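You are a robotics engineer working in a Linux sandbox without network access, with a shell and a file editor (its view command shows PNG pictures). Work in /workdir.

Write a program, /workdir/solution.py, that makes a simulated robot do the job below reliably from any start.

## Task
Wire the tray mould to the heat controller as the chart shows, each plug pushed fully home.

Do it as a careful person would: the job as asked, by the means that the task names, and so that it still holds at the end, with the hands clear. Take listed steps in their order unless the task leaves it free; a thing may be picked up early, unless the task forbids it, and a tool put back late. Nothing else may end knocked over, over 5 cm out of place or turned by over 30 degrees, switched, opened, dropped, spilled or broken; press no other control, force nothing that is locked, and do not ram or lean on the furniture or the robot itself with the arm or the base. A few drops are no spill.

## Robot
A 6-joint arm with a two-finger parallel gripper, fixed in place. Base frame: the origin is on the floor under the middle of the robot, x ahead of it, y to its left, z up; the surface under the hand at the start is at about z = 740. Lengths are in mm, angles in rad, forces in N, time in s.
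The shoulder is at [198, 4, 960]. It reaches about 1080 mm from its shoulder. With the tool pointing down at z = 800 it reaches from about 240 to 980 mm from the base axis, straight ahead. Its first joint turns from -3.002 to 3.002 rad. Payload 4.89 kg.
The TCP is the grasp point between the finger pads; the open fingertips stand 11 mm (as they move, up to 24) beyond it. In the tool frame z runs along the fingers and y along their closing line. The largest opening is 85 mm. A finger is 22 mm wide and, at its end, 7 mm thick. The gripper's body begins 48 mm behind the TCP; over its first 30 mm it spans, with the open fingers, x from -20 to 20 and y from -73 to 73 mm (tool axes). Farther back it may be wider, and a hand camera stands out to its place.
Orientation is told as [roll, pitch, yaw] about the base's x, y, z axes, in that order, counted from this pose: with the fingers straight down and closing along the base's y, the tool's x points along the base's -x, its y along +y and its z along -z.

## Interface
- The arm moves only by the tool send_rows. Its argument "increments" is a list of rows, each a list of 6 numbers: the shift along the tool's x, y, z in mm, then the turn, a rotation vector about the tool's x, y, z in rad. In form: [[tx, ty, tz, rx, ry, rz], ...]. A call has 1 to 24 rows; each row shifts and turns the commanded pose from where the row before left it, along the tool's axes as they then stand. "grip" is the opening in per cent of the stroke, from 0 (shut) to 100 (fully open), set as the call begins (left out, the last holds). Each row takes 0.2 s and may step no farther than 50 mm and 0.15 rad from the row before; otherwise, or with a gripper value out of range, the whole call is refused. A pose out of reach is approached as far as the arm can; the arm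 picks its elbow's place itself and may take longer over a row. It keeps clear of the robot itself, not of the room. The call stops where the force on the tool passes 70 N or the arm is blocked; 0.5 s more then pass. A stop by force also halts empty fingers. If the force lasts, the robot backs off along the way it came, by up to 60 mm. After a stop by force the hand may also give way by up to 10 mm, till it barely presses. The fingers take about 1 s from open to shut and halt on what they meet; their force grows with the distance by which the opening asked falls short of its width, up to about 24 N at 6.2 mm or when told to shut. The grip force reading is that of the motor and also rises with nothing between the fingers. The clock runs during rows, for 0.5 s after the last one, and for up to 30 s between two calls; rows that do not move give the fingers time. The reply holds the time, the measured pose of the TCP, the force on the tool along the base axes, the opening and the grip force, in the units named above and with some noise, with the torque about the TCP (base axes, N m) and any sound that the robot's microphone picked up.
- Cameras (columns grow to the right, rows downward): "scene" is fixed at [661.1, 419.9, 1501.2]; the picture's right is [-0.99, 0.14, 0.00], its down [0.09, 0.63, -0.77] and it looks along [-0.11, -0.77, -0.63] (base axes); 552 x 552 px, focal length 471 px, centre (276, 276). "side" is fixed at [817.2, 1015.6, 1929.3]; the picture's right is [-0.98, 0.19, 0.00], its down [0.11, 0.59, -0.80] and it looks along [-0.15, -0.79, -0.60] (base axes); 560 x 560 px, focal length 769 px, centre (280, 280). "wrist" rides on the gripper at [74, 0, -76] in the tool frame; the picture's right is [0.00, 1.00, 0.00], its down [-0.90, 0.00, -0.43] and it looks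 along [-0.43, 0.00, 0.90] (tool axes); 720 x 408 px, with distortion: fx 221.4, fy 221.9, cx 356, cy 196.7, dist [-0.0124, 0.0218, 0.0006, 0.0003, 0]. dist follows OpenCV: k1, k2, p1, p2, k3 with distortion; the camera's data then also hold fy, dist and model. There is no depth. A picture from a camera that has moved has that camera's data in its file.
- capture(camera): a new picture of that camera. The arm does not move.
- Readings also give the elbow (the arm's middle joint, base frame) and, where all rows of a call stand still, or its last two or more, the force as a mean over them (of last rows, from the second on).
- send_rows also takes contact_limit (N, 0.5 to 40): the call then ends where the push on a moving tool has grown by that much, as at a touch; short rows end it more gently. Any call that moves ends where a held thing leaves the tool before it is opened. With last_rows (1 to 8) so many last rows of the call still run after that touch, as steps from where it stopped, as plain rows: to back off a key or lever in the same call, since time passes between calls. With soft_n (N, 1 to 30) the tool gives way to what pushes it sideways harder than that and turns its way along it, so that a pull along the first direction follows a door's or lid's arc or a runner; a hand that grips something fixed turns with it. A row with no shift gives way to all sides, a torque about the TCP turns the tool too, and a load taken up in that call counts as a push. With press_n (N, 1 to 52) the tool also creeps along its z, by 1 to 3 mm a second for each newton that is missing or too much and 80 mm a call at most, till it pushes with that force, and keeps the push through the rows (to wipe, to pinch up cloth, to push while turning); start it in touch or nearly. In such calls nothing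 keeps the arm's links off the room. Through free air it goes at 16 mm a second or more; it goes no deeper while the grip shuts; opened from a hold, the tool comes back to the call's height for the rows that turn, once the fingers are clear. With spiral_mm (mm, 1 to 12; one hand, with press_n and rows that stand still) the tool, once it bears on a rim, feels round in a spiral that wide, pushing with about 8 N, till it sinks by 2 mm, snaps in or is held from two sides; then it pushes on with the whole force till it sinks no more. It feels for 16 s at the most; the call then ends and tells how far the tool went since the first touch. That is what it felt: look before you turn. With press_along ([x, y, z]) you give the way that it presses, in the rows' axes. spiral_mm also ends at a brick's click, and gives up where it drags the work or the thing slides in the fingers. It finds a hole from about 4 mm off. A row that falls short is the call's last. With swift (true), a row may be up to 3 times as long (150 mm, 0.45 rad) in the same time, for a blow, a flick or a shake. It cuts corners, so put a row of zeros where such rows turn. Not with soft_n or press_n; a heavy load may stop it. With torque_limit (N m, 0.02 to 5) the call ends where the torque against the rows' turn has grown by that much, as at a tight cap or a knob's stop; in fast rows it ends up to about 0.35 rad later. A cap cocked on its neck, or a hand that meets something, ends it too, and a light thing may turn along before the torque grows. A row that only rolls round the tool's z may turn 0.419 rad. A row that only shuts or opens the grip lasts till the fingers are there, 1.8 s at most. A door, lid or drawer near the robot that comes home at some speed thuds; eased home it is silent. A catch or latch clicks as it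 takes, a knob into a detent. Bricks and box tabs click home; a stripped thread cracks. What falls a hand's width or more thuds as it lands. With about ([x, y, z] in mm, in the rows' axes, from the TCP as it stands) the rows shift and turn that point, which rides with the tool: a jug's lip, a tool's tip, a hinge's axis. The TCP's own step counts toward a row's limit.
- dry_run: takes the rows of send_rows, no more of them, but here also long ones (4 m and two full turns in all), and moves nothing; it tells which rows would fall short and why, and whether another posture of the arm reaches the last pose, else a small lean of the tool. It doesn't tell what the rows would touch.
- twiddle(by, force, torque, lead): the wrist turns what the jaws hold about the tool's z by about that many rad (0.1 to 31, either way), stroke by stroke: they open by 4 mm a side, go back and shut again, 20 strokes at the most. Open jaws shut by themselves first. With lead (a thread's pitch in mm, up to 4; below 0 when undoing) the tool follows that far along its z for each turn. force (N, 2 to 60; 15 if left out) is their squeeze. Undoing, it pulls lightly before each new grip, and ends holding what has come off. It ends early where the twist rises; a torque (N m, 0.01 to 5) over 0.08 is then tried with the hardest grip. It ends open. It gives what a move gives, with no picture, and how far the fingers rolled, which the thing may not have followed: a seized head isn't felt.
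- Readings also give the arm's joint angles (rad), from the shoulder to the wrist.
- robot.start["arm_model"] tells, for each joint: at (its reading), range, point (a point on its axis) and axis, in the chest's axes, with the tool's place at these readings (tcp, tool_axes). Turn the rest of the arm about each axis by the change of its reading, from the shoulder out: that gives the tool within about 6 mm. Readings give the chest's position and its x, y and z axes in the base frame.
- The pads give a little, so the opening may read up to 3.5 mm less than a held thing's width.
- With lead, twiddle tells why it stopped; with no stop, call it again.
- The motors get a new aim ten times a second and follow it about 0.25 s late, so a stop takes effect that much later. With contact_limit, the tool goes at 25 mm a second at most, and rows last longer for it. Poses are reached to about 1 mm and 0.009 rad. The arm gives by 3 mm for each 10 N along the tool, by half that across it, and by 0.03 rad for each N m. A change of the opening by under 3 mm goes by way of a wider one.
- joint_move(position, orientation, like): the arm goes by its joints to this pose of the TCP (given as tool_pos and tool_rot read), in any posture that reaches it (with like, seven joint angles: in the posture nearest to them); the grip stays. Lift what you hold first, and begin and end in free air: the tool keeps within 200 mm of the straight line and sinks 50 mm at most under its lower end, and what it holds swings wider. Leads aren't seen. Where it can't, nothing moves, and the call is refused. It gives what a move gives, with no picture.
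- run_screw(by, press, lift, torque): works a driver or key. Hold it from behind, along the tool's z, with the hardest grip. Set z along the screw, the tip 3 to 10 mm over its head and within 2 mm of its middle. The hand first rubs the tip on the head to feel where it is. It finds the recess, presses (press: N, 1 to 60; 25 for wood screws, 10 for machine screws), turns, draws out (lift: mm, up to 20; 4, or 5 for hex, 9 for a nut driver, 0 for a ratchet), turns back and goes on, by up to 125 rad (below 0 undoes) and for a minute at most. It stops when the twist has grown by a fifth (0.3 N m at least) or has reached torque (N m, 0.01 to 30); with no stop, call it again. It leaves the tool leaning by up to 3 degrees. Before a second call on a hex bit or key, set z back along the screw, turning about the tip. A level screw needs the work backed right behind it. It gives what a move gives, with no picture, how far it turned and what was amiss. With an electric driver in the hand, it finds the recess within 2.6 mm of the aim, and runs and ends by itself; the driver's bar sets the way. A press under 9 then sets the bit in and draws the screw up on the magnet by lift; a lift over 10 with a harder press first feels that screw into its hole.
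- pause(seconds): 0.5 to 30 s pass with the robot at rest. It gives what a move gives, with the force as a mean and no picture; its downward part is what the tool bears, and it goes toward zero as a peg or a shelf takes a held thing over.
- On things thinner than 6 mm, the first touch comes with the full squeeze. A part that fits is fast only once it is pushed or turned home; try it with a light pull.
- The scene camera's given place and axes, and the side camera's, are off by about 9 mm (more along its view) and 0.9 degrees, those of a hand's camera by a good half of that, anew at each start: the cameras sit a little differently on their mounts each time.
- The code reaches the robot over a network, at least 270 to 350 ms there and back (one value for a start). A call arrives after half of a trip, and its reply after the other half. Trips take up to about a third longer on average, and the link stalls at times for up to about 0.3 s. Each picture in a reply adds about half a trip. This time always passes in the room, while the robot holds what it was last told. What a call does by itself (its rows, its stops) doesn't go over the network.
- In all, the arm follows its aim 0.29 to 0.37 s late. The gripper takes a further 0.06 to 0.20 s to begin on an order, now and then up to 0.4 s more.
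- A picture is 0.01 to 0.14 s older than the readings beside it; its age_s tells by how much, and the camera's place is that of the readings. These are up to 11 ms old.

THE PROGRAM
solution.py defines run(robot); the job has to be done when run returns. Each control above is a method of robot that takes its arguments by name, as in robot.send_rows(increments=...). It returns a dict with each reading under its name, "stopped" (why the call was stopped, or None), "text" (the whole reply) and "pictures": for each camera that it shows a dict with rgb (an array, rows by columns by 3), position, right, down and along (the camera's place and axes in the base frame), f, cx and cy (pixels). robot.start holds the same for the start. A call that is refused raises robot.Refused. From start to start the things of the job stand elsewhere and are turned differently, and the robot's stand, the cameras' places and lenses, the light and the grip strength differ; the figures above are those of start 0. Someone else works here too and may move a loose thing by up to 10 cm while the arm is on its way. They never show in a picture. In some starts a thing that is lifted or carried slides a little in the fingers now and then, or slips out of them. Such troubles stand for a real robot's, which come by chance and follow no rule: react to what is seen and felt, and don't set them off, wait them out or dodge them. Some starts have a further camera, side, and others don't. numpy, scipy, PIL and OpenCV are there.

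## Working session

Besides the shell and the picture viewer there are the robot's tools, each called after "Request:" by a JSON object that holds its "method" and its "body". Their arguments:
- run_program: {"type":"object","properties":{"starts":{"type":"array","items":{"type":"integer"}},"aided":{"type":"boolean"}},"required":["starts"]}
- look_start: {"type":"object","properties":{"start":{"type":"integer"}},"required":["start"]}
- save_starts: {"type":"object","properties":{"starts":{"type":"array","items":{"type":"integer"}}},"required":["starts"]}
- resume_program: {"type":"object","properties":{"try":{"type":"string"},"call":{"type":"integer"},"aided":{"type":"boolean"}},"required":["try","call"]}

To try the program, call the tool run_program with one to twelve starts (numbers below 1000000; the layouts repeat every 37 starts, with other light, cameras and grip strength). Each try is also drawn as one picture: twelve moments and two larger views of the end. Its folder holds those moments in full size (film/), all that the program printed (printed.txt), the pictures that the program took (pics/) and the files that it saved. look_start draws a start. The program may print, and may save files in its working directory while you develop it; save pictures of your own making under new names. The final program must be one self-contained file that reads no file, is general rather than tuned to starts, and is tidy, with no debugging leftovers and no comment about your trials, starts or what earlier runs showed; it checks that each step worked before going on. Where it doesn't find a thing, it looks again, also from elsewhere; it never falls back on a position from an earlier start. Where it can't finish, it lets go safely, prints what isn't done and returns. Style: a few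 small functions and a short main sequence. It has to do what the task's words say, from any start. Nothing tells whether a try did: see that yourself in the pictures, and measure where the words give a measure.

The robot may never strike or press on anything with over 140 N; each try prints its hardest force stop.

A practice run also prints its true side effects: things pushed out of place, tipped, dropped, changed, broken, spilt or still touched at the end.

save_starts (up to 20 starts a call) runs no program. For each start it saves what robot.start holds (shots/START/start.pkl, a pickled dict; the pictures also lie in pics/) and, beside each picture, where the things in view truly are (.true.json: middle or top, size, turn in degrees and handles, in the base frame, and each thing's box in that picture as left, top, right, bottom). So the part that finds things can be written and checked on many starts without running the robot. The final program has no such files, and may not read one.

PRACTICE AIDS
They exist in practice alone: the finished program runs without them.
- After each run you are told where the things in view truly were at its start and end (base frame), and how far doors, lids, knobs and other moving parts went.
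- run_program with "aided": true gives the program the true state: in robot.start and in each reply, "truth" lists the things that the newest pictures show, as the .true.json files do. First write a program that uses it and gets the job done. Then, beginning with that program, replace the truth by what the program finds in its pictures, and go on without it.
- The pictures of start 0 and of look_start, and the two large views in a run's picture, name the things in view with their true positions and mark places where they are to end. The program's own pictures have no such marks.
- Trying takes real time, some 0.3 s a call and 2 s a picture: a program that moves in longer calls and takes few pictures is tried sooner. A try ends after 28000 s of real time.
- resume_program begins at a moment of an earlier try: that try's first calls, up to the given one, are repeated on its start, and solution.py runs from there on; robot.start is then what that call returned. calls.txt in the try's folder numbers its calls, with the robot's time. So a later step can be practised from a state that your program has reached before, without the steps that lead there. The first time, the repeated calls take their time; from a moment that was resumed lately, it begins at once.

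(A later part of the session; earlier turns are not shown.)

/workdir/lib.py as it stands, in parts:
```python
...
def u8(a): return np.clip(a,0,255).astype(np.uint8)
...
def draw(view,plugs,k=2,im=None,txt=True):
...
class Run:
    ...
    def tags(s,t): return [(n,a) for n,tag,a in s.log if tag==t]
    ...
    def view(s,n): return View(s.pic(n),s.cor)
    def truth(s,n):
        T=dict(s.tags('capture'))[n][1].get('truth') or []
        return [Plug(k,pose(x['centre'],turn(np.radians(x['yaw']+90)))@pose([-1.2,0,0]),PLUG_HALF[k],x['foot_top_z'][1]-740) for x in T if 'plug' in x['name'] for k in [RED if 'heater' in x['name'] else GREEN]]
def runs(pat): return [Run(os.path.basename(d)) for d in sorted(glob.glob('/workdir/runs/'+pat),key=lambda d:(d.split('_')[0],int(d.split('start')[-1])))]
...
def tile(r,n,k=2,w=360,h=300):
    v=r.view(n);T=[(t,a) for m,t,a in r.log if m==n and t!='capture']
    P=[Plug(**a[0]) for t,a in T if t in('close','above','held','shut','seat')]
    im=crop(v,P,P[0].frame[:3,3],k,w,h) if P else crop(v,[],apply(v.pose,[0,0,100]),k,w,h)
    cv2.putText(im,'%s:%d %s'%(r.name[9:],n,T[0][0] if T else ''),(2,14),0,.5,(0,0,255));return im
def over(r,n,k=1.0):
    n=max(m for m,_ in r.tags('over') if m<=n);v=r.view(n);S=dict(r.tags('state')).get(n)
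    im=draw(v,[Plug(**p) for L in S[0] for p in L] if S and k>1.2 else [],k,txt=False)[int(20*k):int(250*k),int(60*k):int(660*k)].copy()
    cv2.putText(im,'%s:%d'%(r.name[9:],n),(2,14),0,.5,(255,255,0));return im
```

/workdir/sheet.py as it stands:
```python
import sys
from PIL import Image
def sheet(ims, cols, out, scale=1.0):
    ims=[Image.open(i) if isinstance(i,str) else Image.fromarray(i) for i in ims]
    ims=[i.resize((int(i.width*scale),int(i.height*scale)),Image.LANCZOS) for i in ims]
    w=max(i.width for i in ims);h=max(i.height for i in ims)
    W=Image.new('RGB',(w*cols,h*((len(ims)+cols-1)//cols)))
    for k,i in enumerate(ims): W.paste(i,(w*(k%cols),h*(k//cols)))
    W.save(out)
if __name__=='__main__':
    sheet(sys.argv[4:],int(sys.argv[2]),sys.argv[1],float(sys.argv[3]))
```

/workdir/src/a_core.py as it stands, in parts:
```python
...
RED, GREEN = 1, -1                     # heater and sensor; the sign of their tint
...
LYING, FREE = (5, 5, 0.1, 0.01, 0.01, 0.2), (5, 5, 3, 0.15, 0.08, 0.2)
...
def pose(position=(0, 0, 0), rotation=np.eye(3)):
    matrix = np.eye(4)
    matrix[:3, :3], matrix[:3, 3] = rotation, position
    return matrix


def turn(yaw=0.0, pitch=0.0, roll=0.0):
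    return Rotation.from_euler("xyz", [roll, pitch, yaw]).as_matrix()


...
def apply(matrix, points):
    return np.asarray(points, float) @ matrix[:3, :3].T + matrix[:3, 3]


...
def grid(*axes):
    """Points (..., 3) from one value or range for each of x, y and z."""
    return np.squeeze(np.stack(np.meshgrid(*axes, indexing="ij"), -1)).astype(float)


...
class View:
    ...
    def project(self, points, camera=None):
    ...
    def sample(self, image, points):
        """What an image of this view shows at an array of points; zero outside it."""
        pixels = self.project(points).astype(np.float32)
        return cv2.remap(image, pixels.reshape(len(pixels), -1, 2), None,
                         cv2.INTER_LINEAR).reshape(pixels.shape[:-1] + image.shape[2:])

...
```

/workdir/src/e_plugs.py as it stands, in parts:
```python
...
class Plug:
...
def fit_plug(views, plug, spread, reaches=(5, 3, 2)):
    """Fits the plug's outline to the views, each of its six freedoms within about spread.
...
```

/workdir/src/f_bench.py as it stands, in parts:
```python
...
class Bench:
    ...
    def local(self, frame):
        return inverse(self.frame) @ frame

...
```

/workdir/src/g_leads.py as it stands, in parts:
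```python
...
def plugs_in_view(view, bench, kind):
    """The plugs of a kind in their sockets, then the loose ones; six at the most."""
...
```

```bash
cd /workdir && cat dev.py lib.py build.sh ed.py summ.py
```

```text
# ---- development wrapper
import pickle, time, traceback
np.set_printoptions(precision=1, suppress=True, linewidth=200)
_S = dict(n=0, t=0, log=[], out=None, truth=None)
def note(*a):
    print('[%d %.0f]' % (_S['n'], _S['t']), *[round(float(x), 2) if isinstance(x, (float, np.floating)) else x for x in a], file=_S['out'], flush=True)
def _plain(x):
    if isinstance(x, (list, tuple)): return [_plain(y) for y in x]
    if hasattr(x, '__dataclass_fields__'): return {k: _plain(v) for k, v in vars(x).items()}
    return x
def keep(tag, *a): _S['log'].append((_S['n'], tag, _plain(a)))
def vec(T): return np.r_[T[:3, 3], np.degrees(Rotation.from_matrix(T[:3, :3]).as_rotvec())]
def _true_plugs(): return [(RED if 'heater' in x['name'] else GREEN, x) for x in _S['truth'] or [] if 'plug' in x['name']]
def true_offset(frame):
    T = [(apply(inverse(frame), x['centre']) - [1.3, 0, 0], x.get('tilt')) for k, x in _true_plugs()]
    T = [t for t in T if np.linalg.norm(t[0]) < 25]
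    return '%s %s' % min(T, key=lambda t: np.linalg.norm(t[0])) if T else None
def audit(bench, leads):
    keep('state', [[replace(p, socket=p.socket and p.socket.name) for p in L.plugs] for L in leads.values()], [L.costs for L in leads.values()])
    T = _S['truth'] or []
    for i, x in enumerate(T[:-2]):
        if 'lead' in x['name'] and 'plug' in T[i + 1]['name'] and 'plug' in T[i + 2]['name']:
            L = leads[RED if 'heater' in x['name'] else GREEN]
            a, b = (min(L.plugs, key=lambda p: np.linalg.norm(p.frame[:3, 3] - t['centre'])) for t in T[i + 1:i + 3])
            d = max(np.linalg.norm(p.frame[:3, 3] - t['centre']) for p, t in zip((a, b), T[i + 1:i + 3]))
            if L.other_end(a)[0] is not b or d > 15: note('AUDIT wrong', x['name'], L.other_end(a)[0] is b, d)
class Spy:
    def __init__(self, robot): self._r = robot; self.start = robot.start; self.Refused = robot.Refused
    def __getattr__(self, name):
        def call(**k):
            r = getattr(self._r, name)(**k)
            _S['n'] += 1; _S['t'] = r.get('time_s', _S['t']); _S['truth'] = r.get('truth') or _S['truth']
            _S['log'].append((_S['n'], name, [k, {a: b for a, b in r.items() if a != 'pictures' and (a != 'truth' or name == 'capture')}]))
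            if r.get('stopped') or r.get('heard'): note('  !', (r.get('stopped') or '')[:90], r.get('heard') or '')
            return r
        return call
_run = run
def run(robot):
    _S.update(n=0, t=0, log=[], out=open('out.txt', 'w'))
    try: _run(Spy(robot))
    except Exception:
        note(traceback.format_exc()); raise
    finally: pickle.dump(_S['log'], open('log.pkl', 'wb'))
import glob,pickle,json,time,sys,os
for _f in sorted(glob.glob('/workdir/src/*.py')): exec(compile(open(_f).read(),_f,'exec'))
from sheet import sheet
np.set_printoptions(precision=2,suppress=True,linewidth=170)
def start(s): return pickle.load(open(f'/workdir/shots/{s}/start.pkl','rb'))
def u8(a): return np.clip(a,0,255).astype(np.uint8)
note=print
def draw(view,plugs,k=2,im=None,txt=True):
    if im is None: im=cv2.resize(u8(view.rgb*150/np.percentile(view.rgb,70)),None,fx=k,fy=k,interpolation=cv2.INTER_CUBIC)
    px=lambda P:(view.project(P)+.5)*k-.5
    for p in plugs:
        pts,_=outline(p.half,apply(inverse(p.frame),view.pose[:3,3]),9)
        for q in px(apply(p.frame,pts)): cv2.circle(im,tuple(np.int32(q.round())),0,(0,0,255),1)
        a,b=np.int32(px(apply(p.frame,[[0,0,0],[30,0,0]])).round());cv2.line(im,tuple(a),tuple(b),(255,255,0),1)
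        if txt: cv2.putText(im,'%.2f'%p.score+('E' if p.half[2]>p.half[1] else ''),tuple(b+[4,4]),0,.4,(0,0,0))
    return im
from PIL import Image
class Run:
    def __init__(s,name):
        s.dir=glob.glob('/workdir/runs/'+name)[-1]; s.log=pickle.load(open(s.dir+'/log.pkl','rb')); s.name=os.path.basename(s.dir)
        c=s.tags('cal')
        if c: s.panels,s.cor=c[-1][1]; s.bench=Bench(s.panels); s.B=s.bench.frame
        else: s.cor=np.eye(4)
    def tags(s,t): return [(n,a) for n,tag,a in s.log if tag==t]
    def pic(s,n,c='wrist'):
        F=sorted((f for f in glob.glob(s.dir+'/pics/*.png') if '/000_' not in f),key=lambda f:int(os.path.basename(f).split('_')[0]));f=F[[k for k,_ in s.tags('capture')].index(n)]
        p=json.load(open(f[:-3]+'json'));p['rgb']=np.array(Image.open(f));return p
    def view(s,n): return View(s.pic(n),s.cor)
    def truth(s,n):
        T=dict(s.tags('capture'))[n][1].get('truth') or []
        return [Plug(k,pose(x['centre'],turn(np.radians(x['yaw']+90)))@pose([-1.2,0,0]),PLUG_HALF[k],x['foot_top_z'][1]-740) for x in T if 'plug' in x['name'] for k in [RED if 'heater' in x['name'] else GREEN]]
def runs(pat): return [Run(os.path.basename(d)) for d in sorted(glob.glob('/workdir/runs/'+pat),key=lambda d:(d.split('_')[0],int(d.split('start')[-1])))]
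def crop(v,P,c,k=2,w=300,h=300,txt=False):
    im=draw(v,P,k,txt=txt);c=np.int32(v.project(c)*k);im=np.pad(im,((h,h),(w,w),(0,0)));return im[c[1]+h//2:c[1]+h+h//2,c[0]+w//2:c[0]+w+w//2].copy()
def tile(r,n,k=2,w=360,h=300):
    v=r.view(n);T=[(t,a) for m,t,a in r.log if m==n and t!='capture']
    P=[Plug(**a[0]) for t,a in T if t in('close','above','held','shut','seat')]
    im=crop(v,P,P[0].frame[:3,3],k,w,h) if P else crop(v,[],apply(v.pose,[0,0,100]),k,w,h)
    cv2.putText(im,'%s:%d %s'%(r.name[9:],n,T[0][0] if T else ''),(2,14),0,.5,(0,0,255));return im
def over(r,n,k=1.0):
    n=max(m for m,_ in r.tags('over') if m<=n);v=r.view(n);S=dict(r.tags('state')).get(n)
    im=draw(v,[Plug(**p) for L in S[0] for p in L] if S and k>1.2 else [],k,txt=False)[int(20*k):int(250*k),int(60*k):int(660*k)].copy()
    cv2.putText(im,'%s:%d'%(r.name[9:],n),(2,14),0,.5,(255,255,0));return im
cd /workdir && cat src/*.py dev.py > solution.py && python -c "import solution"
def rep(f,*pairs):
    f='/workdir/'+f;s=open(f).read()
    for a,b in zip(pairs[::2],pairs[1::2]):
        assert s.count(a)==1,(f,s.count(a),a)
        s=s.replace(a,b)
    open(f,'w').write(s)
def func(f,name,text):
    import re
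    f='/workdir/'+f;s=open(f).read()
    m=re.search(r'^(def|class) '+name+r'\b.*?(?=^(def |class |@data|# ---)|\Z)',s,re.S|re.M);assert m,name
    open(f,'w').write(s[:m.start()]+(text.strip('\n')+'\n\n\n' if text else '')+s[m.end():])
import sys,glob,re,pickle
for f in sorted(glob.glob('runs/'+sys.argv[1]+'/out.txt'),key=lambda f:int(f.split('start')[1][:-8])):
    t=open(f).read();o=[]
    try: g=max(a[1]['grasp_force'] for n,k,a in pickle.load(open(f[:-7]+'log.pkl','rb')) if k=='send_rows')
    except Exception: g=0
    for l in t.split('\n'):
        n=l[1:].split(' ')[0]
        if '=====' in l:
            if l[-2:] not in o: o.append(l[-2:])
        elif 'MOVE' in l: o.append('mv')
        elif 'FAILED' in l: o.append('F%s(%s)'%(n,l.split('FAILED ')[1][-22:]))
        elif 'AUDIT' in l: o.append('AUDIT%s(%s)'%(n,l.split('lead')[1]))
        elif 'MARGIN' in l and float(l.split()[-1])<8: o.append('m%s'%l.split()[-1])
        elif 'spiral' in l: o.append('sp'+n)
        elif 'RESEAT' in l: o.append('RESEAT'+n)
        elif 'SLID' in l: o.append('SLID'+n)
        elif 'left the tool' in l: o.append('DROP'+n)
        elif '!' in l and 'stopped' in l and 'as much as' not in l and 'sank' not in l: o.append('STOP%s(%s)'%(n,l.split(':')[1][:40]))
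        elif 'Error' in l: o.append(l)
    print(f[5:-8],'g%.0f'%g,'snaps',t.count(' snap'),' '.join(o))
```

```bash
cd /workdir && cat src/c_panels.py src/d_chart.py src/f_bench.py; cat sheet.py
```

```text
# ---------------------------------------------------------------- the socket panels

def spot_panels(view, centre=(0.0, 0.0), span=1150, cell=6.0):
    """Rough frames of both panels from their rows of red and green labels, and a score."""
    steps = np.arange(-span, span, cell)
    flat = grid(steps, steps, LABEL_Z)
    best = (0.0, None)
    for yaw in np.radians(np.arange(-180, 180, 3)):
        frame = pose([*centre, BENCH_Z + SOCKET_HEIGHT], turn(yaw))
        beyond = max(apply(inverse(frame), view.pose[:3, 3])[0], inverse(frame)[0, 3] + 350)
        points = flat[steps > beyond]
        if len(points) < 2:
            continue
        strip = cv2.blur(view.sample(view.tint, apply(frame, points)), (int(30 / cell) | 1, 1))
        maps = []
        for kinds in (MOULD_KINDS, CONTROLLER_KINDS):
            labels = [np.clip(kind * np.roll(strip, -int(np.floor(y / cell)), 1), -0.1, 0.12)
                      for kind, y in zip(kinds, SOCKET_Y)]
            maps.append(np.min(labels, 0) + np.mean(labels, 0))
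        near = (int(60 / cell) | 1, int(120 / cell) | 1)
        beside = np.roll(ndimage.maximum_filter(maps[1], near), int(310 / cell), 1)
        both = np.minimum(maps[0], beside) + 0.25 * (maps[0] + beside)
        at = np.unravel_index(np.argmax(both), both.shape)
        if both[at] > best[0]:
            close = np.abs(points - points[at] - [0, -310, 0]).max(-1) < 70
            other = np.unravel_index(np.argmax(np.where(close, maps[1], -1)), both.shape)
            best = (both[at], [frame @ pose(points[i] * [1, 1, 0] - [0, cell / 2, 0]) for i in (at, other)])
    return best


def face_points(y, z, half_width, half_height, cell):
    """A patch of a panel's face as it is seen from the front."""
    across, down = (cell * np.arange(-round(h / cell), round(h / cell) + 1) for h in (half_width, half_height))
    return grid(0, y - across, z - down).transpose(1, 0, 2)


def label_pattern(points, kinds):
    rows = np.abs(points[..., 2] - LABEL_Z) < LABEL_SIZE[1] / 2
    return sum(kind * (np.abs(points[..., 1] - y) < LABEL_SIZE[0] / 2) for kind, y in zip(kinds, SOCKET_Y)) * rows


def ring_pattern(points, kind):
    radius, holes = (5.5, [0.0]) if kind == RED else (3.3, [-5.6, 5.6])
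    return sum(np.exp(-((np.hypot(points[..., 1] - y, points[..., 2]) - radius) / 1.0) ** 2) for y in holes)


def find_labels(view, frame, kinds, reach):
    """The labels in a view, as pairs of a point on the panel and its pixel."""
    strip = view.sample(view.chroma, apply(frame, face_points(0, LABEL_Z, 136 + reach, 14 + reach, 1)))
    score, (down, right) = match(strip, label_pattern(face_points(0, LABEL_Z, 136, 14, 1), kinds))
    found = []
    for y in (SOCKET_Y[1:] + SOCKET_Y[:-1]) / 2 if score > 0.4 else []:
        patch = view.sample(view.chroma, apply(frame, face_points(y - right, LABEL_Z - down, 46 + 14, 14 + 10, 1)))
        score, (dz, dy) = match(patch, label_pattern(face_points(y, LABEL_Z, 46, 14, 1), kinds))
        if score > 0.55:
            found.append(([0, y, LABEL_Z], view.project(apply(frame, [0, y - right - dy, LABEL_Z - down - dz]))))
    return found


def find_rings(view, frame, kinds, reach, cell=0.25):
    """The rims of the sockets in a view, as pairs of a point on the panel and its pixel."""
    found = []
    for y, kind in zip(SOCKET_Y, kinds):
        ends = view.project(apply(frame, [[0, y, 0], [0, y + 1, 0], [0, y, 1]]))
        if np.linalg.svd(ends[1:] - ends[0])[1].min() < 0.6:
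            continue
        patch = view.sample(view.rgb, apply(frame, face_points(y, 0, 11 + reach, 8 + reach, cell))).max(-1)
        ridges = cv2.morphologyEx(patch, cv2.MORPH_TOPHAT, cv2.getStructuringElement(cv2.MORPH_ELLIPSE, (17, 17)))
        score, (dz, dy) = match(ridges, ring_pattern(face_points(0, 0, 11, 8, cell), kind))
        if score > 0.6:
            found.append(([0, y, 0], view.project(apply(frame, [0, y - dy * cell, -dz * cell]))))
    return found


def adjust(views, frames, finder, reach, noise, mount_play=1.0):
    """Fits both panels and the camera's mount to what the views show.

    Returns the frames, the mount's correction and the number of good sightings on each panel."""
    sightings = []
    for view, (index, kinds) in itertools.product(views, enumerate((MOULD_KINDS, CONTROLLER_KINDS))):
        found = finder(view, frames[index], kinds, reach)
        if found:
            sightings.append((view, index, *map(np.array, zip(*found))))

    def unpack(x):
        return [pose([*x[i:i + 2], x[12]], turn(x[i + 2])) for i in (6, 9)], nudge(x[:6])

    def misses(x):
        panels, correction = unpack(x)
        return [view.project(apply(panels[index], points), view.given @ correction) - pixels
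                for view, index, points, pixels in sightings]

    guess = np.r_[np.zeros(6), frames[0][:2, 3], heading(frames[0]), frames[1][:2, 3], heading(frames[1]),
                  BENCH_Z + SOCKET_HEIGHT]
    spread = np.r_[np.array([6, 6, 12, 0.015, 0.015, 0.015]) * mount_play, [100, 100, 0.2] * 2, 10 * mount_play]
    fit = least_squares(lambda x: np.concatenate([*(m.ravel() / noise for m in misses(x)), (x - guess) / spread]),
                        guess, x_scale=spread, loss="soft_l1").x
    good = [0, 0]
    for (_, index, _, _), miss in zip(sightings, misses(fit)):
        good[index] += int((np.linalg.norm(miss, axis=1) < 3 * noise).sum())
    for view in views:
        view.pose = view.given @ nudge(fit[:6])
    adjust.dbg = sightings, misses(fit), fit #DBG
    return *unpack(fit), good


# ---------------------------------------------------------------- the chart

def chart_rows(view, kind):
    """The lettering at both ends of each row of this colour: two boxes joined by a line."""
    mask = cv2.morphologyEx(np.uint8(kind * view.tint > 0.04), cv2.MORPH_CLOSE, np.ones((1, 15), np.uint8))
    upright = -np.sign(view.pose[2, 1])
    flat = np.float32([[12, 12], [468, 12], [468, 54], [12, 54]])
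    rows = []
    for contour in cv2.findContours(mask, cv2.RETR_EXTERNAL, cv2.CHAIN_APPROX_NONE)[0]:
        hull, (_, _, width, height) = cv2.convexHull(contour), cv2.boundingRect(contour)
        if width < max(100, 4 * height) or not 0.3 < cv2.contourArea(contour) / (cv2.contourArea(hull) + 1) < 0.8:
            continue
        corners = cv2.approxPolyN(np.float32(hull), 4).reshape(-1, 2)
        if len(corners) == 4:
            corners = corners if cv2.contourArea(corners, True) > 0 else corners[::-1]
            corners = np.roll(corners, -np.argmax(upright * (np.roll(corners, -1, 0) - corners)[:, 0]), 0)
            row = cv2.warpPerspective(view.rgb[..., 2], cv2.getPerspectiveTransform(corners, flat), (480, 66))
            rows.append((row[:, :140], row[:, -140:]))
    return rows


def likeness(box, label):
    """How well a socket's label matches the lettering in a box of the chart."""
    label = cv2.GaussianBlur(label, (0, 0), 1.2)
    return max(cv2.matchTemplate(box, cv2.resize(label, None, fx=wide, fy=high), cv2.TM_CCOEFF_NORMED).max()
               for wide in np.arange(0.8, 1.45, 0.05) for high in np.arange(0.8, 1.3, 0.06))


def assign(costs):
    """The cheapest choice of a different column for each row, and its lead over the next best."""
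    rows, columns = costs.shape
    ranked = sorted((costs[range(rows), choice].sum(), choice)
                    for choice in itertools.permutations(range(columns), rows))
    return list(ranked[0][1]), ranked[1][0] - ranked[0][0] if len(ranked) > 1 else np.inf


def read_chart(view, labels):
    """For each socket of the mould the controller's socket, or None if the chart isn't legible."""
    wiring = {}
    for kind in (RED, GREEN):
        rows, ends = chart_rows(view, kind), []
        if len(rows) != MOULD_KINDS.count(kind):
            return None
        for side, kinds in enumerate((MOULD_KINDS, CONTROLLER_KINDS)):
            sockets = np.flatnonzero(np.array(kinds) == kind)
            scores = np.array([[likeness(row[side], labels[side][i]) for i in sockets] for row in rows])
            best, margin = assign(-scores)
            note('chart', kind, side, scores[np.arange(3), best], margin) #DBG
            if margin < 0.08 or scores[np.arange(len(best)), best].min() < 0.6:
                return None
            ends.append(sockets[best].tolist())
        wiring.update(zip(*ends))
    return wiring


def socket_labels(view, frame):
    return [view.sample(view.rgb, apply(frame, face_points(y, LABEL_Z, 17, 8.5, 0.5)))[..., 2] for y in SOCKET_Y]


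# ---------------------------------------------------------------- getting to know the bench

@dataclass(eq=False)
class Socket:
    name: str
    kind: int
    frame: np.ndarray                  # that of a plug which is fully home in it
    partner: "Socket" = None           # the one that the chart joins it to
    filled: bool = False


class Bench:
    """The two panels and their sockets. Its frame lies on the bench top between the panels."""

    def __init__(self, panels):
        self.panels = panels
        self.frame = between(*panels)
        self.mould, self.controller = (
            [Socket(name, kind, panel @ pose([-PLUG_HALF[kind][0], y, 0])) for name, kind, y in zip(*row, SOCKET_Y)]
            for panel, row in zip(panels, ((MOULD_NAMES, MOULD_KINDS), (CONTROLLER_NAMES, CONTROLLER_KINDS))))
        self.sockets = [socket for pair in zip(self.mould[::-1], self.controller) for socket in pair]
        face = grid([-3, 20], np.arange(-141, 142, 6), np.arange(-39, 40, 6)).reshape(-1, 3)
        self.faces = np.concatenate([apply(panel, face) for panel in panels])

    def local(self, frame):
        return inverse(self.frame) @ frame

    def hides(self, view, frame):
        """Whether a panel stands between the camera and this place."""
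        eye, place = self.local(view.pose)[:3, 3], self.local(frame)[:3, 3]
        return place[0] > -5 and abs(np.interp(0, [eye[0], place[0]], [eye[1], place[1]])) < 300


def between(mould, controller):
    ahead = mould[:3, 0] + controller[:3, 0]
    return pose((mould + controller)[:3, 3] / 2 - SOCKET_HEIGHT * UP, turn(np.arctan2(ahead[1], ahead[0])))


def panel_guesses(arm):
    """Where the panels may be: first from the pictures at hand, then from looking round."""
    spotted = [spot_panels(View(picture)) for picture in arm.robot.start["pictures"].values()]
    yield from sorted(spotted, key=lambda guess: -guess[0])
    for bearing in (0.0, -0.8, 0.0, 0.8):
        yield spot_panels(arm.look_from(hand(turn(bearing) @ [520, 0, BENCH_Z + 330], bearing, 0.5)))
        yield spot_panels(arm.look("scene"))


def panel_views(arm, panel, mount):
    """Close views of a panel from all round. The first shows its labels best."""
    views = []
    for bearing, elevation, tilt, roll, away in PANEL_LOOKS:
        bearing, elevation, tilt, roll = np.radians([bearing, elevation, tilt, roll])
        camera = pose(-away * turn(bearing, elevation)[:, 0], turn(bearing, tilt, roll)[:, [1, 2, 0]])
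        if arm.reaches(panel @ camera @ inverse(mount)):
            views.append(arm.look_from(panel @ camera @ inverse(mount)))
    return views


def find_bench(arm):
    """Measures the panels and the hand camera's mount. Returns the bench and its sockets' labels."""
    for score, panels in panel_guesses(arm):
        if score < 0.1:
            continue
        view = arm.look_from(between(*panels) @ hand([-160, 0, 215], 0, 0.45))
        panels, _, good = adjust([view], panels, find_labels, 50, 1.5, mount_play=0.01)
        note('rough', score, good) #DBG
        if min(good) < 2:
            continue
        mount = inverse(arm.pose) @ view.given
        views = [panel_views(arm, panel, mount) for panel in panels]
        for finder, reach, noise in ((find_labels, 30, 1.5), (find_labels, 8, 1.5),
                                     (find_rings, 4, 0.3), (find_rings, 2, 0.3)):
            panels, correction, good = adjust(views[0] + views[1], panels, finder, reach, noise)
        note('fine', good, adjust.dbg[2] * ([1]*3+[1000]*3+[1,1,57.296]*2+[1])) #DBG
        if min(good) >= 12:
            arm.correction = correction
            keep('cal', panels, correction) #DBG
            return Bench(panels), [socket_labels(seen[0], panel) for seen, panel in zip(views, panels)]
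    raise Failed("the mould and the controller were not found")


def find_wiring(arm, bench, labels):
    """Gives each socket its partner from the chart behind the mould."""
    for position, lean in (([10, 150, 260], 1.3), ([-60, 150, 260], 1.35), ([30, 150, 310], 1.25),
                           ([-60, 0, 280], 1.35), ([-60, 280, 280], 1.35), ([-60, -150, 300], 1.35)):
        wiring = read_chart(arm.look_from(bench.frame @ hand(position, 0, lean)), labels)
        if wiring:
            for a, b in wiring.items():
                bench.mould[a].partner, bench.controller[b].partner = bench.controller[b], bench.mould[a]
            return
    raise Failed("the chart could not be read")


import sys
from PIL import Image
def sheet(ims, cols, out, scale=1.0):
    ims=[Image.open(i) if isinstance(i,str) else Image.fromarray(i) for i in ims]
    ims=[i.resize((int(i.width*scale),int(i.height*scale)),Image.LANCZOS) for i in ims]
    w=max(i.width for i in ims);h=max(i.height for i in ims)
    W=Image.new('RGB',(w*cols,h*((len(ims)+cols-1)//cols)))
    for k,i in enumerate(ims): W.paste(i,(w*(k%cols),h*(k//cols)))
    W.save(out)
if __name__=='__main__':
    sheet(sys.argv[4:],int(sys.argv[2]),sys.argv[1],float(sys.argv[3]))
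```

```bash
cd /workdir && python summ.py '009_*'; grep -n -v "push\|eased" runs/009_start28/out.txt | head -50; cat > t16.py <<'E'
from lib import *
r=Run('009_start28');q=Run('009_start30')
print([n for n,_ in r.tags('over')][:12],[n for n,_ in q.tags('over')][:12])
E
python t16.py
```

```text
009_start0 g24 snaps 12 S3 mv mv mv HA H3 HB S2 HC H2 mv SA mv mv mv F349(is in the fingers' way) S1 mv mv SB H1 SC
009_start12 g28 snaps 12 S3 mv mv mv mv mv HA H3 HB S2 mv HC H2 mv SA S1 mv SB H1 SC
009_start15 g43 snaps 12 S3 mv mv mv HA H3 mv HB S2 HC mv H2 SA S1 mv F379(is in the fingers' way) mv mv SB H1 mv SC
009_start22 g37 snaps 12 S3 mv mv HA H3 HB S2 HC H2 mv SA S1 SB H1 SC mv
009_start27 g34 snaps 9 S3 mv mv mv HA H3 HB S2 HC H2 SA S1 SB m4.79 F345(o take the plug for SB) F357(o take the plug for SB) F369(o take the plug for SB) F381(o take the plug for SB) F393(o take the plug for SB) F401(o take the plug for SB) F409(o take the plug for SB) F417(o take the plug for SB) F425(o take the plug for SB) F433(o take the plug for SB) F441(o take the plug for SB) F449(o take the plug for SB)
009_start28 g44 snaps 0 S3 mv mv mv F107(l plugs are to be seen) F119(l plugs are to be seen) F131(l plugs are to be seen) F143(l plugs are to be seen) F155(l plugs are to be seen) F167(l plugs are to be seen) F179(l plugs are to be seen) F191(l plugs are to be seen) F203(l plugs are to be seen)
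009_start30 g37 snaps 0 S3 mv mv F82(l plugs are to be seen) F94(l plugs are to be seen) F106(l plugs are to be seen) F118(l plugs are to be seen) F130(l plugs are to be seen) F142(l plugs are to be seen) F154(l plugs are to be seen) F166(l plugs are to be seen) F178(l plugs are to be seen) F190(l plugs are to be seen)
009_start31 g32 snaps 12 S3 mv mv HA H3 F135(is in the fingers' way) HB mv S2 sp248 AUDIT258( True 16.5) HC mv H2 mv SA S1 mv SB H1 SC
009_start35 g24 snaps 12 S3 mv mv mv mv HA H3 HB S2 HC H2 SA S1 mv mv mv mv mv mv SB H1 SC
1:[2 4] rough 0.31 [5, 5]
2:[34 56] fine [46, 46] [   0.3    4.5    3.7    1.1   -0.9    3.   842.2 -373.9  -45.   627.3 -588.9  -44.9  782.1]
3:[36 61] chart 1 0 [1. 1. 1.] 0.18
4:[36 61] chart 1 1 [1. 1. 1.] 0.33
5:[36 61] chart -1 0 [1. 1. 1.] 0.19
6:[36 61] chart -1 1 [1. 1. 1.] 0.36
7:[38 67] pairing 1 kept 0 0.0 traced 6 57.9 min score 0.8
8:[38 67] pairing -1 kept 0 0.0 traced 10 16.45 min score 0.69
9:[38 67] ===== S3
10:[40 72] close [ -66.6 -283.4    9.     0.2   -0.2  -83. ] 9.0 0.93 0.9 0.9
11:[40 72] MOVE from [ -66.6 -283.4] to [-111.6 -328.4]
12:[42 76] above [-0.4  0.5 -0.3  9.6  0.7 -3.7] 0.99 1.0 grip [ -0.   -3.1   3.5  22.5 -22.5  88. ]
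13:[44 80] down [-0.1 -0.5 -0.5  0.  -0.3 -0.3] [-0.3, 0.3, 0.6]
14:[45 81] shut 34.0 [-0.4, 0.8, 0.4]
15:[60 111] pairing 1 kept 8 10.29 traced 8 36.7 min score 0.53
16:[60 111] pairing -1 kept 14 8.23 traced 14 17.24 min score 0.82
17:[60 111] ===== S3
18:[62 117] close [ -44.1 -283.6    6.5    0.    -0.1  -86.3] 6.5 0.97 1.0 0.51
19:[62 117] MOVE from [ -44.1 -283.6] to [ -89.1 -283.6]
20:[64 120] above [-0.1  0.  -0.3  2.8  0.  -0.6] 1.0 1.0 grip [ -0.   -5.1   3.1  13.5 -13.5  89.3]
21:[69 128] down [-0.6 -0.4  0.3 -0.4  0.1  0.1] [-0.3, -0.4, -0.2]
22:[70 130] shut 34.2 [0.1, -0.1, 0.6]
23:[85 159] pairing 1 kept 10 15.52 traced 10 35.98 min score 0.52
24:[85 159] pairing -1 kept 11 13.6 traced 11 19.67 min score 0.67
25:[85 159] ===== S3
26:[87 166] close [-36.  255.1   6.5  -0.   -0.   88.4] 6.5 1.0 1.0 0.49
27:[87 166] MOVE from [-36.  255.1] to [-81.  285.1]
28:[89 169] above [-0.1 -0.1  0.1 -2.6 -0.5  0.1] 1.0 1.0 grip [ -0.    3.    3.4 -22.5 -22.5 -88. ]
29:[91 173] down [-0.7  0.5 -0.4 -0.   0.3 -0.2] [1.4, -0.8, 0.8]
30:[92 174] shut 34.1 [0.4, -0.2, 0.3]
31:[107 203] FAILED not all plugs are to be seen
32:[119 227] FAILED not all plugs are to be seen
33:[131 250] FAILED not all plugs are to be seen
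34:[143 274] FAILED not all plugs are to be seen
35:[155 298] FAILED not all plugs are to be seen
36:[167 321] FAILED not all plugs are to be seen
37:[179 344] FAILED not all plugs are to be seen
38:[191 368] FAILED not all plugs are to be seen
39:[203 391] FAILED not all plugs are to be seen
[38, 52, 54, 56, 58, 60, 77, 79, 81, 83, 85, 99] [38, 56, 74, 76, 78, 80, 82, 86, 88, 90, 92, 94]
```

```bash
cd /workdir && cat > t16.py <<'E'
from lib import *
r=Run('009_start28');q=Run('009_start30')
def ov(r,n,k=1.6):
    v=r.view(n);P=[p for kind in (RED,GREEN) for p in plugs_in_view(v,r.bench,kind)]
    im=draw(v,P,k)[int(20*k):int(300*k),int(60*k):int(660*k)].copy()
    cv2.putText(im,'%s:%d'%(r.name[9:],n),(2,14),0,.5,(255,255,0));return im
sheet([ov(r,38),ov(r,99),ov(r,103),ov(q,38),ov(q,74),ov(q,78)],2,'v/a.png')
E
python t16.py
```

```text
(no output)
```

View /workdir/v/a.png

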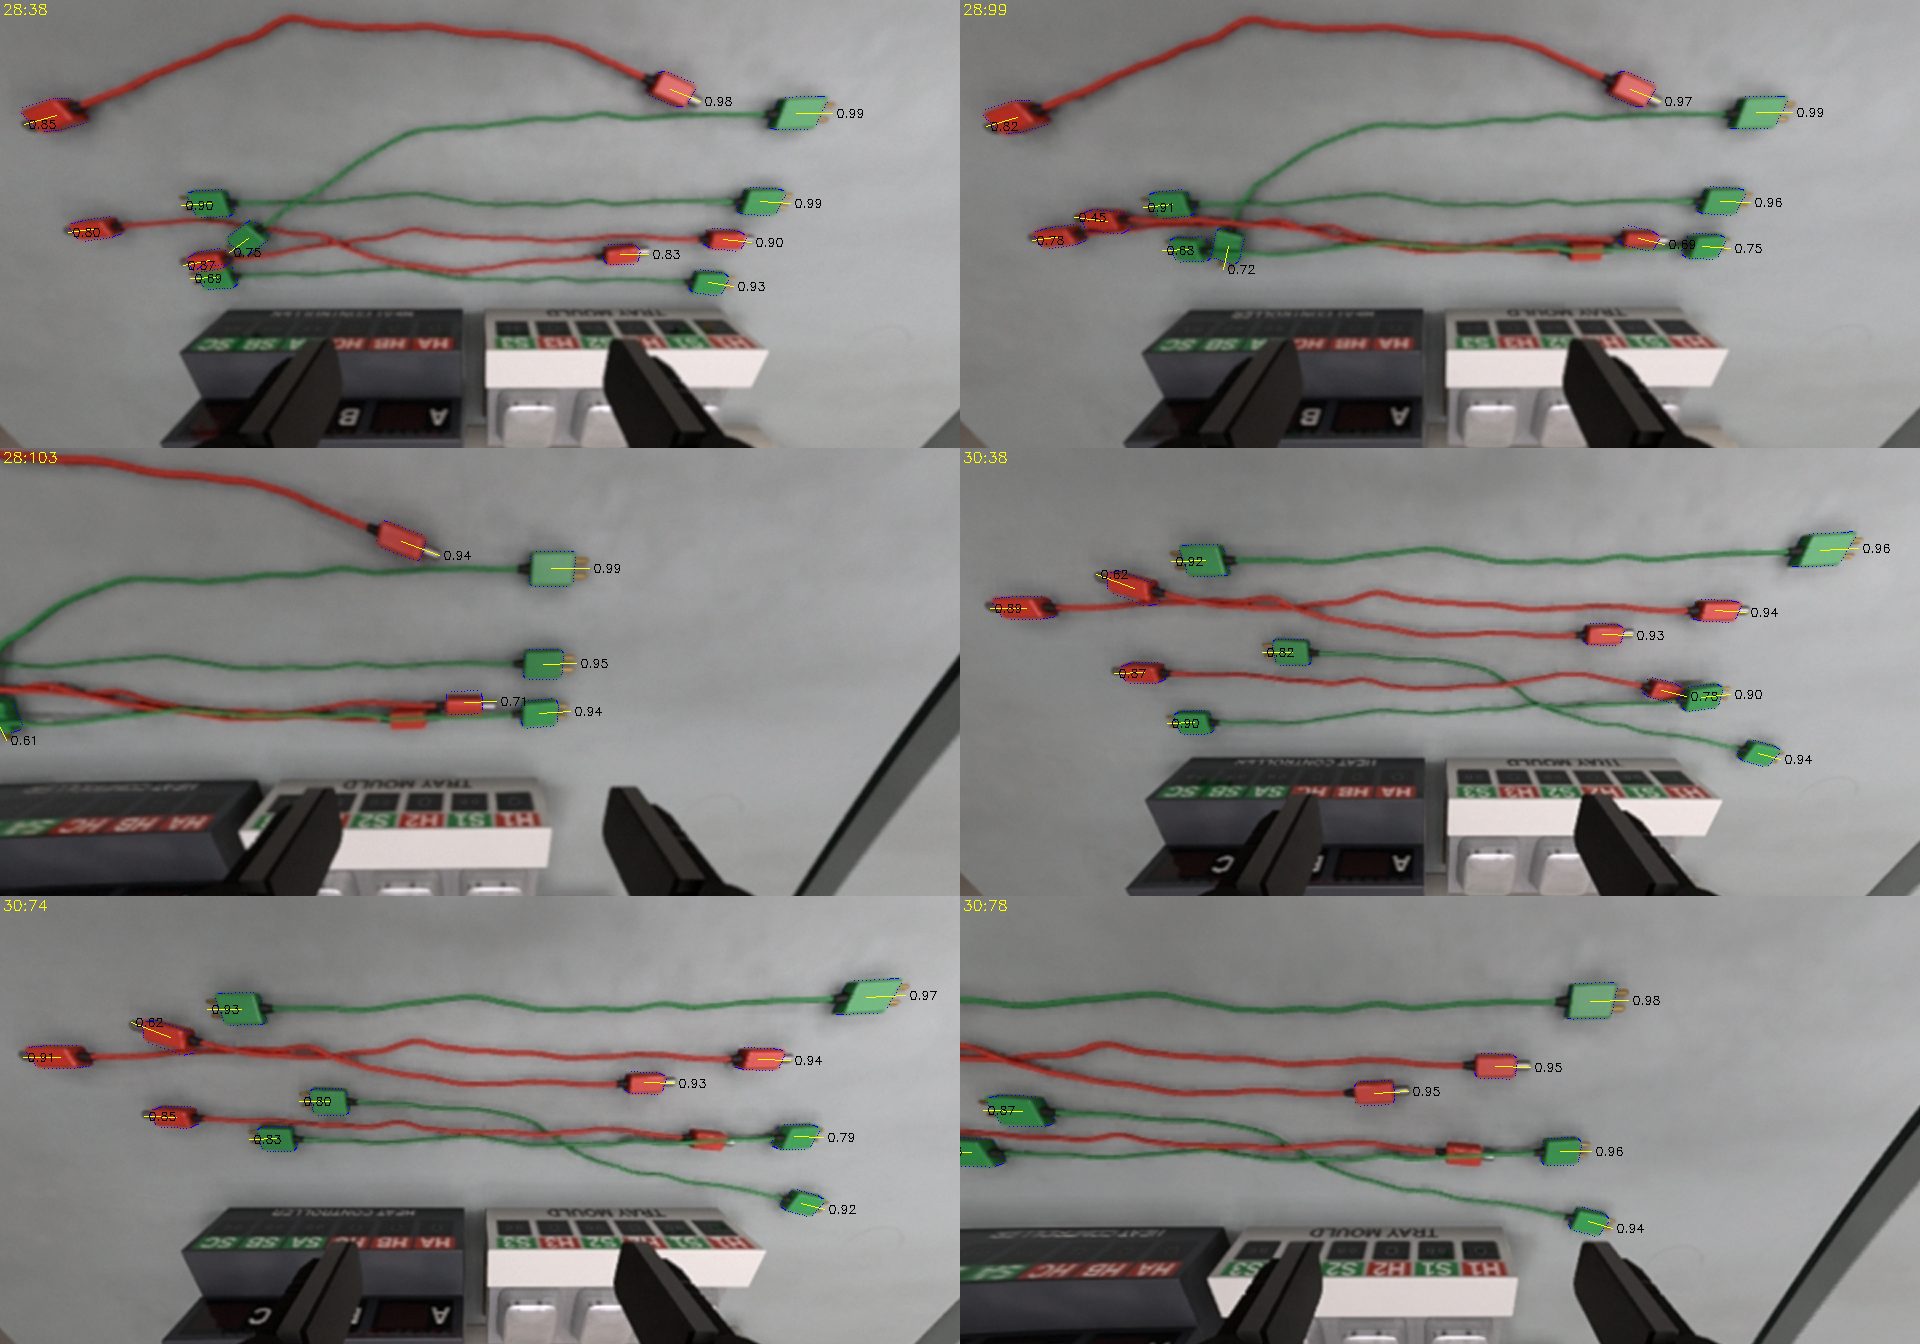

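```bash
cd /workdir && grep -v "push\|eased" runs/009_start27/out.txt | sed -n '/===== S1/,$p' | head -40; cat > t16.py <<'E'
from lib import *
r=Run('009_start27')
print([n for n,_ in r.tags('over')][:30],[n for n,_ in r.tags('close')])
C=[n for n,_ in r.tags('close') if n>335]
sheet([over(r,38,1.3),over(r,305,1.3),over(r,341,1.3),tile(r,C[0],2,700,300)],2,'v/a.png')
E
python t16.py
```

```text
[308 553] ===== S1
[310 558] close [-96.  242.7   6.5  -0.   -0.1  92. ] 6.5 1.0 0.98 0.56
[312 563] above [ 0.1  0.2 -0.1 -1.3 -1.3  0.2] 1.0 1.0 grip [ -1.    0.   -2.3   0.  -14.3   0. ]
[318 572] down [0.2 2.  0.2 0.  0.  0.1] [0.0, 0.0, 0.1]
[319 574] shut 24.7 [0.4, 0.7, 1.1]
[323 581] held [ 0.8 -0.1 -0.1 -0.1 -1.   0.1] 1.0 true None
[329 591] enter [-8.8  0.  -0.3  0.1 -0.1 -0. ] [-3.3 -0.2  1.4]
[331 595]   !  snap
[337 605] pairing 1 kept 2 17.16 traced 2 4.15 min score 0.96
[337 605] pairing -1 kept 5 1.02 traced 5 15.07 min score 0.64
[337 605] ===== SB
[337 605] MARGIN 4.79
[339 610] close [ -91.  -228.9    6.5   -0.1   -0.1  134. ] 6.5 0.9 0.95 0.51
[341 612] close [ -57.7 -262.2    6.5    0.1    0.   -76.6] 6.5 0.94 0.98 0.42
[343 614] close [ -57.7 -262.1    6.5    0.1    0.   -76.5] 6.5 0.94 0.98 0.42
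[345 617] close [ -91.  -229.1    6.5   -0.    -0.1  133.8] 6.5 0.89 0.96 0.34
[345 617] FAILED there is no room to take the plug for SB
[349 624] pairing 1 kept 2 17.45 traced 2 3.74 min score 0.96
[349 624] pairing -1 kept 5 4.79 traced 5 15.81 min score 0.67
[349 624] ===== SB
[349 624] MARGIN 8.81
[351 629] close [ -91.2 -229.2    6.5   -0.    -0.1  133.8] 6.5 0.86 0.96 0.46
[353 632] close [ -57.9 -262.     6.5    0.1   -0.   -77. ] 6.5 0.95 0.98 0.42
[355 634] close [ -58.  -262.     6.5    0.1   -0.   -77.1] 6.5 0.94 0.98 0.42
[357 636] close [ -91.  -229.     6.5   -0.1   -0.1  134.3] 6.5 0.86 0.96 0.46
[357 636] FAILED there is no room to take the plug for SB
[361 643] pairing 1 kept 2 17.45 traced 2 3.42 min score 0.96
[361 643] pairing -1 kept 5 8.81 traced 5 15.42 min score 0.67
[361 643] ===== SB
[361 643] MARGIN 12.67
[363 648] close [ -90.9 -229.1    6.5   -0.    -0.1  134.4] 6.5 0.91 0.95 0.48
[365 651] close [ -57.9 -262.1    6.5    0.    -0.   -77. ] 6.5 0.95 0.98 0.42
[367 653] close [ -58.  -261.8    6.5    0.    -0.1  -77.1] 6.5 0.93 0.98 0.42
[369 655] close [ -91.  -229.2    6.5   -0.1   -0.1  134.4] 6.5 0.9 0.95 0.51
[369 655] FAILED there is no room to take the plug for SB
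[373 662] pairing 1 kept 2 17.45 traced 2 4.6 min score 0.94
[373 662] pairing -1 kept 5 8.74 traced 5 24.25 min score 0.66
[373 662] ===== SB
[373 662] MARGIN 15.1
[375 668] close [ -91.1 -229.1    6.5   -0.1   -0.1  134.2] 6.5 0.84 0.96 0.47
[38, 56, 70, 88, 116, 143, 172, 200, 229, 256, 283, 308, 337, 349, 361, 373, 385, 397, 405, 413, 421, 429, 437, 445] [40, 58, 72, 90, 118, 145, 174, 202, 231, 258, 285, 310, 339, 341, 343, 345, 351, 353, 355, 357, 363, 365, 367, 369, 375, 377, 379, 381, 387, 389, 391, 393, 399, 401, 407, 409, 415, 417, 423, 425, 431, 433, 439, 441, 447, 449]
```

View /workdir/v/a.png

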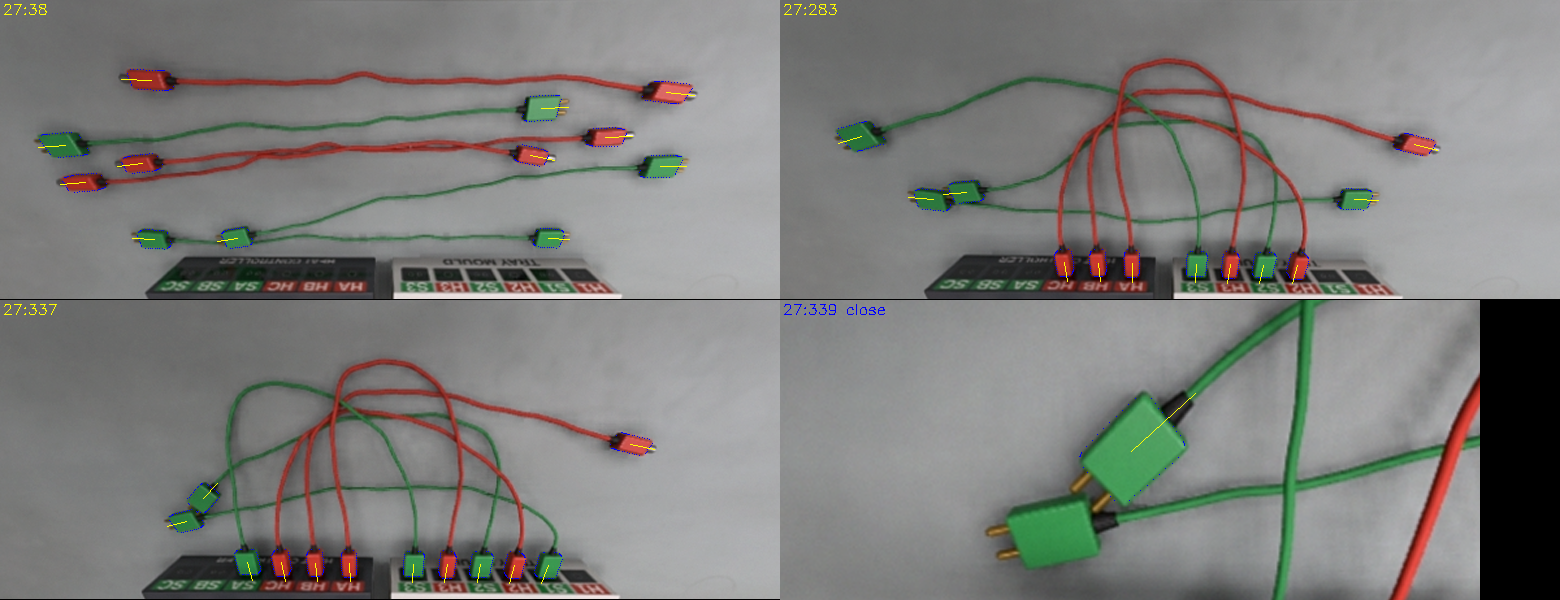

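```bash
cd /workdir && cat > t17.py <<'E'
from lib import *
D=[]
for r in runs('00[789]_*'):
    for tag in ('over','close'):
        L=r.tags(tag)
        if r.name in('009_start28','009_start30'): L=L[:16]
        if r.name=='009_start27': L=L[:15]
        for n,a in L:
            v=r.view(n)
            for p in r.truth(n):
                loc=r.bench.local(p.frame)
                if loc[2,3]>25: continue
                px=v.project(p.frame[:3,3])
                if not(20<px[0]<700 and 20<px[1]<230): continue
                if tag=='close' and np.linalg.norm(a[0]['frame'][:3,3]-p.frame[:3,3])>70: continue
                q=fit_plug([v],p,LYING,(4,3))
                if q.score<.4: continue
                pts=grid(np.arange(-44,44.1,1),np.arange(-30,30.1,1),2)
                s=v.sample(np.dstack([v.layers[p.kind],v.rgb]).astype(np.float32)[...,:3],apply(q.frame,pts))
                c=v.sample(v.rgb,apply(q.frame,pts))
                bg=np.percentile(v.sample(v.light,apply(q.frame,grid([-45,-22,0,22,45],[-28,28],-p.half[2]))),75)
                D.append((r.name,n,tag,p.kind,np.dstack([s,c]).astype(np.float16),bg))
pickle.dump(D,open('v/dir.pkl','wb'));print(len(D))
E
time python t17.py; cat > t18.py <<'E'
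from lib import *
D=pickle.load(open('v/dir.pkl','rb'))
ims=[]
for tag in('over','close'):
  for k in(RED,GREEN):
    S=[d for d in D if d[2]==tag and d[3]==k]
    m=np.mean([d[4][...,3:].astype(float)/d[5] for d in S],0)*450
    ims.append(cv2.resize(u8(m.transpose(1,0,2)),None,fx=5,fy=5,interpolation=cv2.INTER_NEAREST));print(tag,k,len(S))
sheet(ims,2,'v/a.png')
E
python t18.py
```

```text
2089
over 1 981
over -1 749
close 1 203
close -1 156
real	0m31.372s
user	0m29.594s
sys	0m1.461s
```

View /workdir/v/a.png

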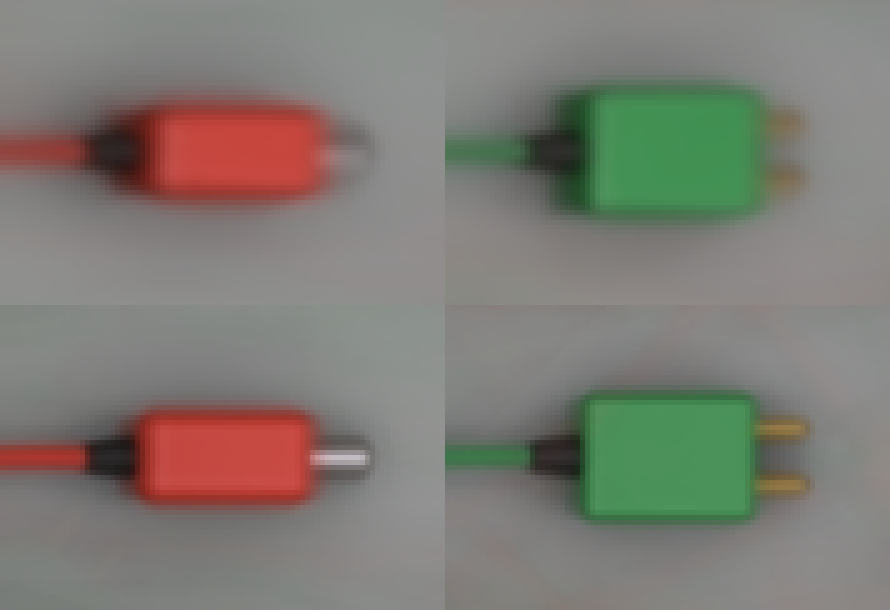

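```bash
cd /workdir && cat > t18.py <<'E'
from lib import *
D=pickle.load(open('v/dir.pkl','rb'))
r=Run('009_start27')
for n,tag in((339,'close'),(337,'over')):
    v=r.view(n);p=Plug(**dict(r.tags('close'))[339][0]);p.frame=p.frame@pose(rotation=turn(np.pi))
    pts=grid(np.arange(-44,44.1,1),np.arange(-30,30.1,1),2)
    D.append(('X27',n,tag,p.kind,np.dstack([v.sample(v.layers[p.kind].astype(np.float32),apply(p.frame,pts)),v.sample(v.rgb,apply(p.frame,pts))]),np.percentile(v.sample(v.light,apply(p.frame,grid([-45,-22,0,22,45],[-28,28],-p.half[2]))),75)))
def F(a,bg):
    a=a.astype(float);g=lambda xs,ys:a[np.ix_(np.array(xs)+44,np.array(ys)+30)]
    boot=g([-25,-23,-21],[-1,0,1])
    dark=-np.log((boot[...,3:].max(-1).mean()*3+10)/bg)
    pins=g([21,23,25],[-6,-5,5,6]);brass=np.clip((pins[...,3:5].min(-1)-pins[...,5])/(pins[...,2]+30),0,.12).mean()/.12
    lead=g([-31,-35],[0])[...,0].mean()
    ridge=lead-g([-31,-35],[-8,8])[...,0].mean()
    old=.3*np.clip(1.5-2*g([-24,-22],[0])[...,2].mean()/(bg+1),0,1)*(1-g([-24,-22],[0])[...,0].mean()/2)+.15*lead-.15*g([24,28],[-3,3])[...,0].mean()
    return np.array([dark,brass,lead,ridge,old])
for tag in('over','close'):
  for k in(RED,GREEN):
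    S=[d for d in D if d[2]==tag and d[3]==k]
    X=np.array([F(d[4],d[5])-F(d[4][::-1,::-1],d[5]) for d in S])
    X=np.c_[X,X[:,0]+X[:,1]+.5*X[:,3]]
    print(tag,k);print(np.percentile(X,[0,.5,2,10,50],axis=0))
    print([(S[i][0][:3]+S[i][0][9:],S[i][1],X[i].round(2).tolist()) for i in np.argsort(X[:,-1])[:3]], X[-1])
E
python t18.py
```

```text
over 1
[[-0.35 -0.43 -0.46 -0.5  -0.04  0.08]
 [-0.09 -0.24  0.   -0.2   0.13  0.24]
 [ 0.13 -0.17  0.33  0.12  0.23  0.52]
 [ 0.75 -0.1   0.86  0.69  0.37  1.12]
 [ 1.09 -0.02  1.    1.    0.45  1.52]]
[('0078', 40, [-0.35, -0.07, 1.0, 1.0, 0.14, 0.08]), ('00930', 86, [0.06, -0.03, 0.62, 0.12, 0.22, 0.09]), ('00928', 107, [-0.27, 0.12, 0.42, 0.53, -0.0, 0.12])] [ 1.28 -0.08  1.    1.    0.48  1.71]
over -1
[[-2.74 -0.95 -1.   -1.   -0.48 -2.24]
 [-1.16 -0.9  -1.   -1.   -0.46 -2.1 ]
 [-0.86 -0.65 -1.   -0.95 -0.43 -1.91]
 [ 0.48  0.26  0.68  0.56  0.28  1.37]
 [ 1.04  0.59  1.    1.    0.45  2.1 ]]
[('00735', 40, [-2.74, 0.0, 1.0, 1.0, 0.2, -2.24]), ('00922', 155, [-1.21, -0.46, -1.0, -1.0, -0.48, -2.17]), ('00922', 361, [-0.97, -0.66, -1.0, -1.0, -0.45, -2.13])] [0.6  0.82 0.   0.57 0.1  1.71]
close 1
[[-0.01 -0.05  0.33  0.08  0.19  0.86]
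 [ 0.6  -0.05  0.85  0.5   0.28  0.93]
 [ 0.68 -0.05  0.96  0.85  0.33  1.12]
 [ 0.78 -0.02  1.    1.    0.37  1.28]
 [ 1.41  0.    1.    1.    0.46  1.92]]
[('00730', 59, [-0.01, 0.36, 1.0, 1.0, 0.19, 0.86]), ('00915', 210, [0.91, -0.03, 0.33, 0.08, 0.33, 0.92]), ('00915', 210, [0.64, 0.0, 1.0, 0.73, 0.4, 1.0])] [1.72 0.01 1.   1.   0.48 2.23]
close -1
[[-1.29 -1.   -1.   -1.   -0.46 -2.75]
 [-1.19 -1.   -1.   -1.   -0.46 -2.68]
 [-0.94 -1.   -1.   -1.   -0.39 -2.23]
 [-0.25  0.82  0.91  0.64  0.15  1.19]
 [ 0.77  0.98  1.    1.    0.37  2.25]]
[('00722', 57, [-1.29, -0.96, -1.0, -1.0, -0.46, -2.75]), ('00922', 40, [-1.16, -1.0, -1.0, -1.0, -0.46, -2.66]), ('00922', 157, [-1.09, -1.0, -1.0, -1.0, -0.46, -2.59])] [0.32 1.   0.   0.55 0.03 1.59]
```

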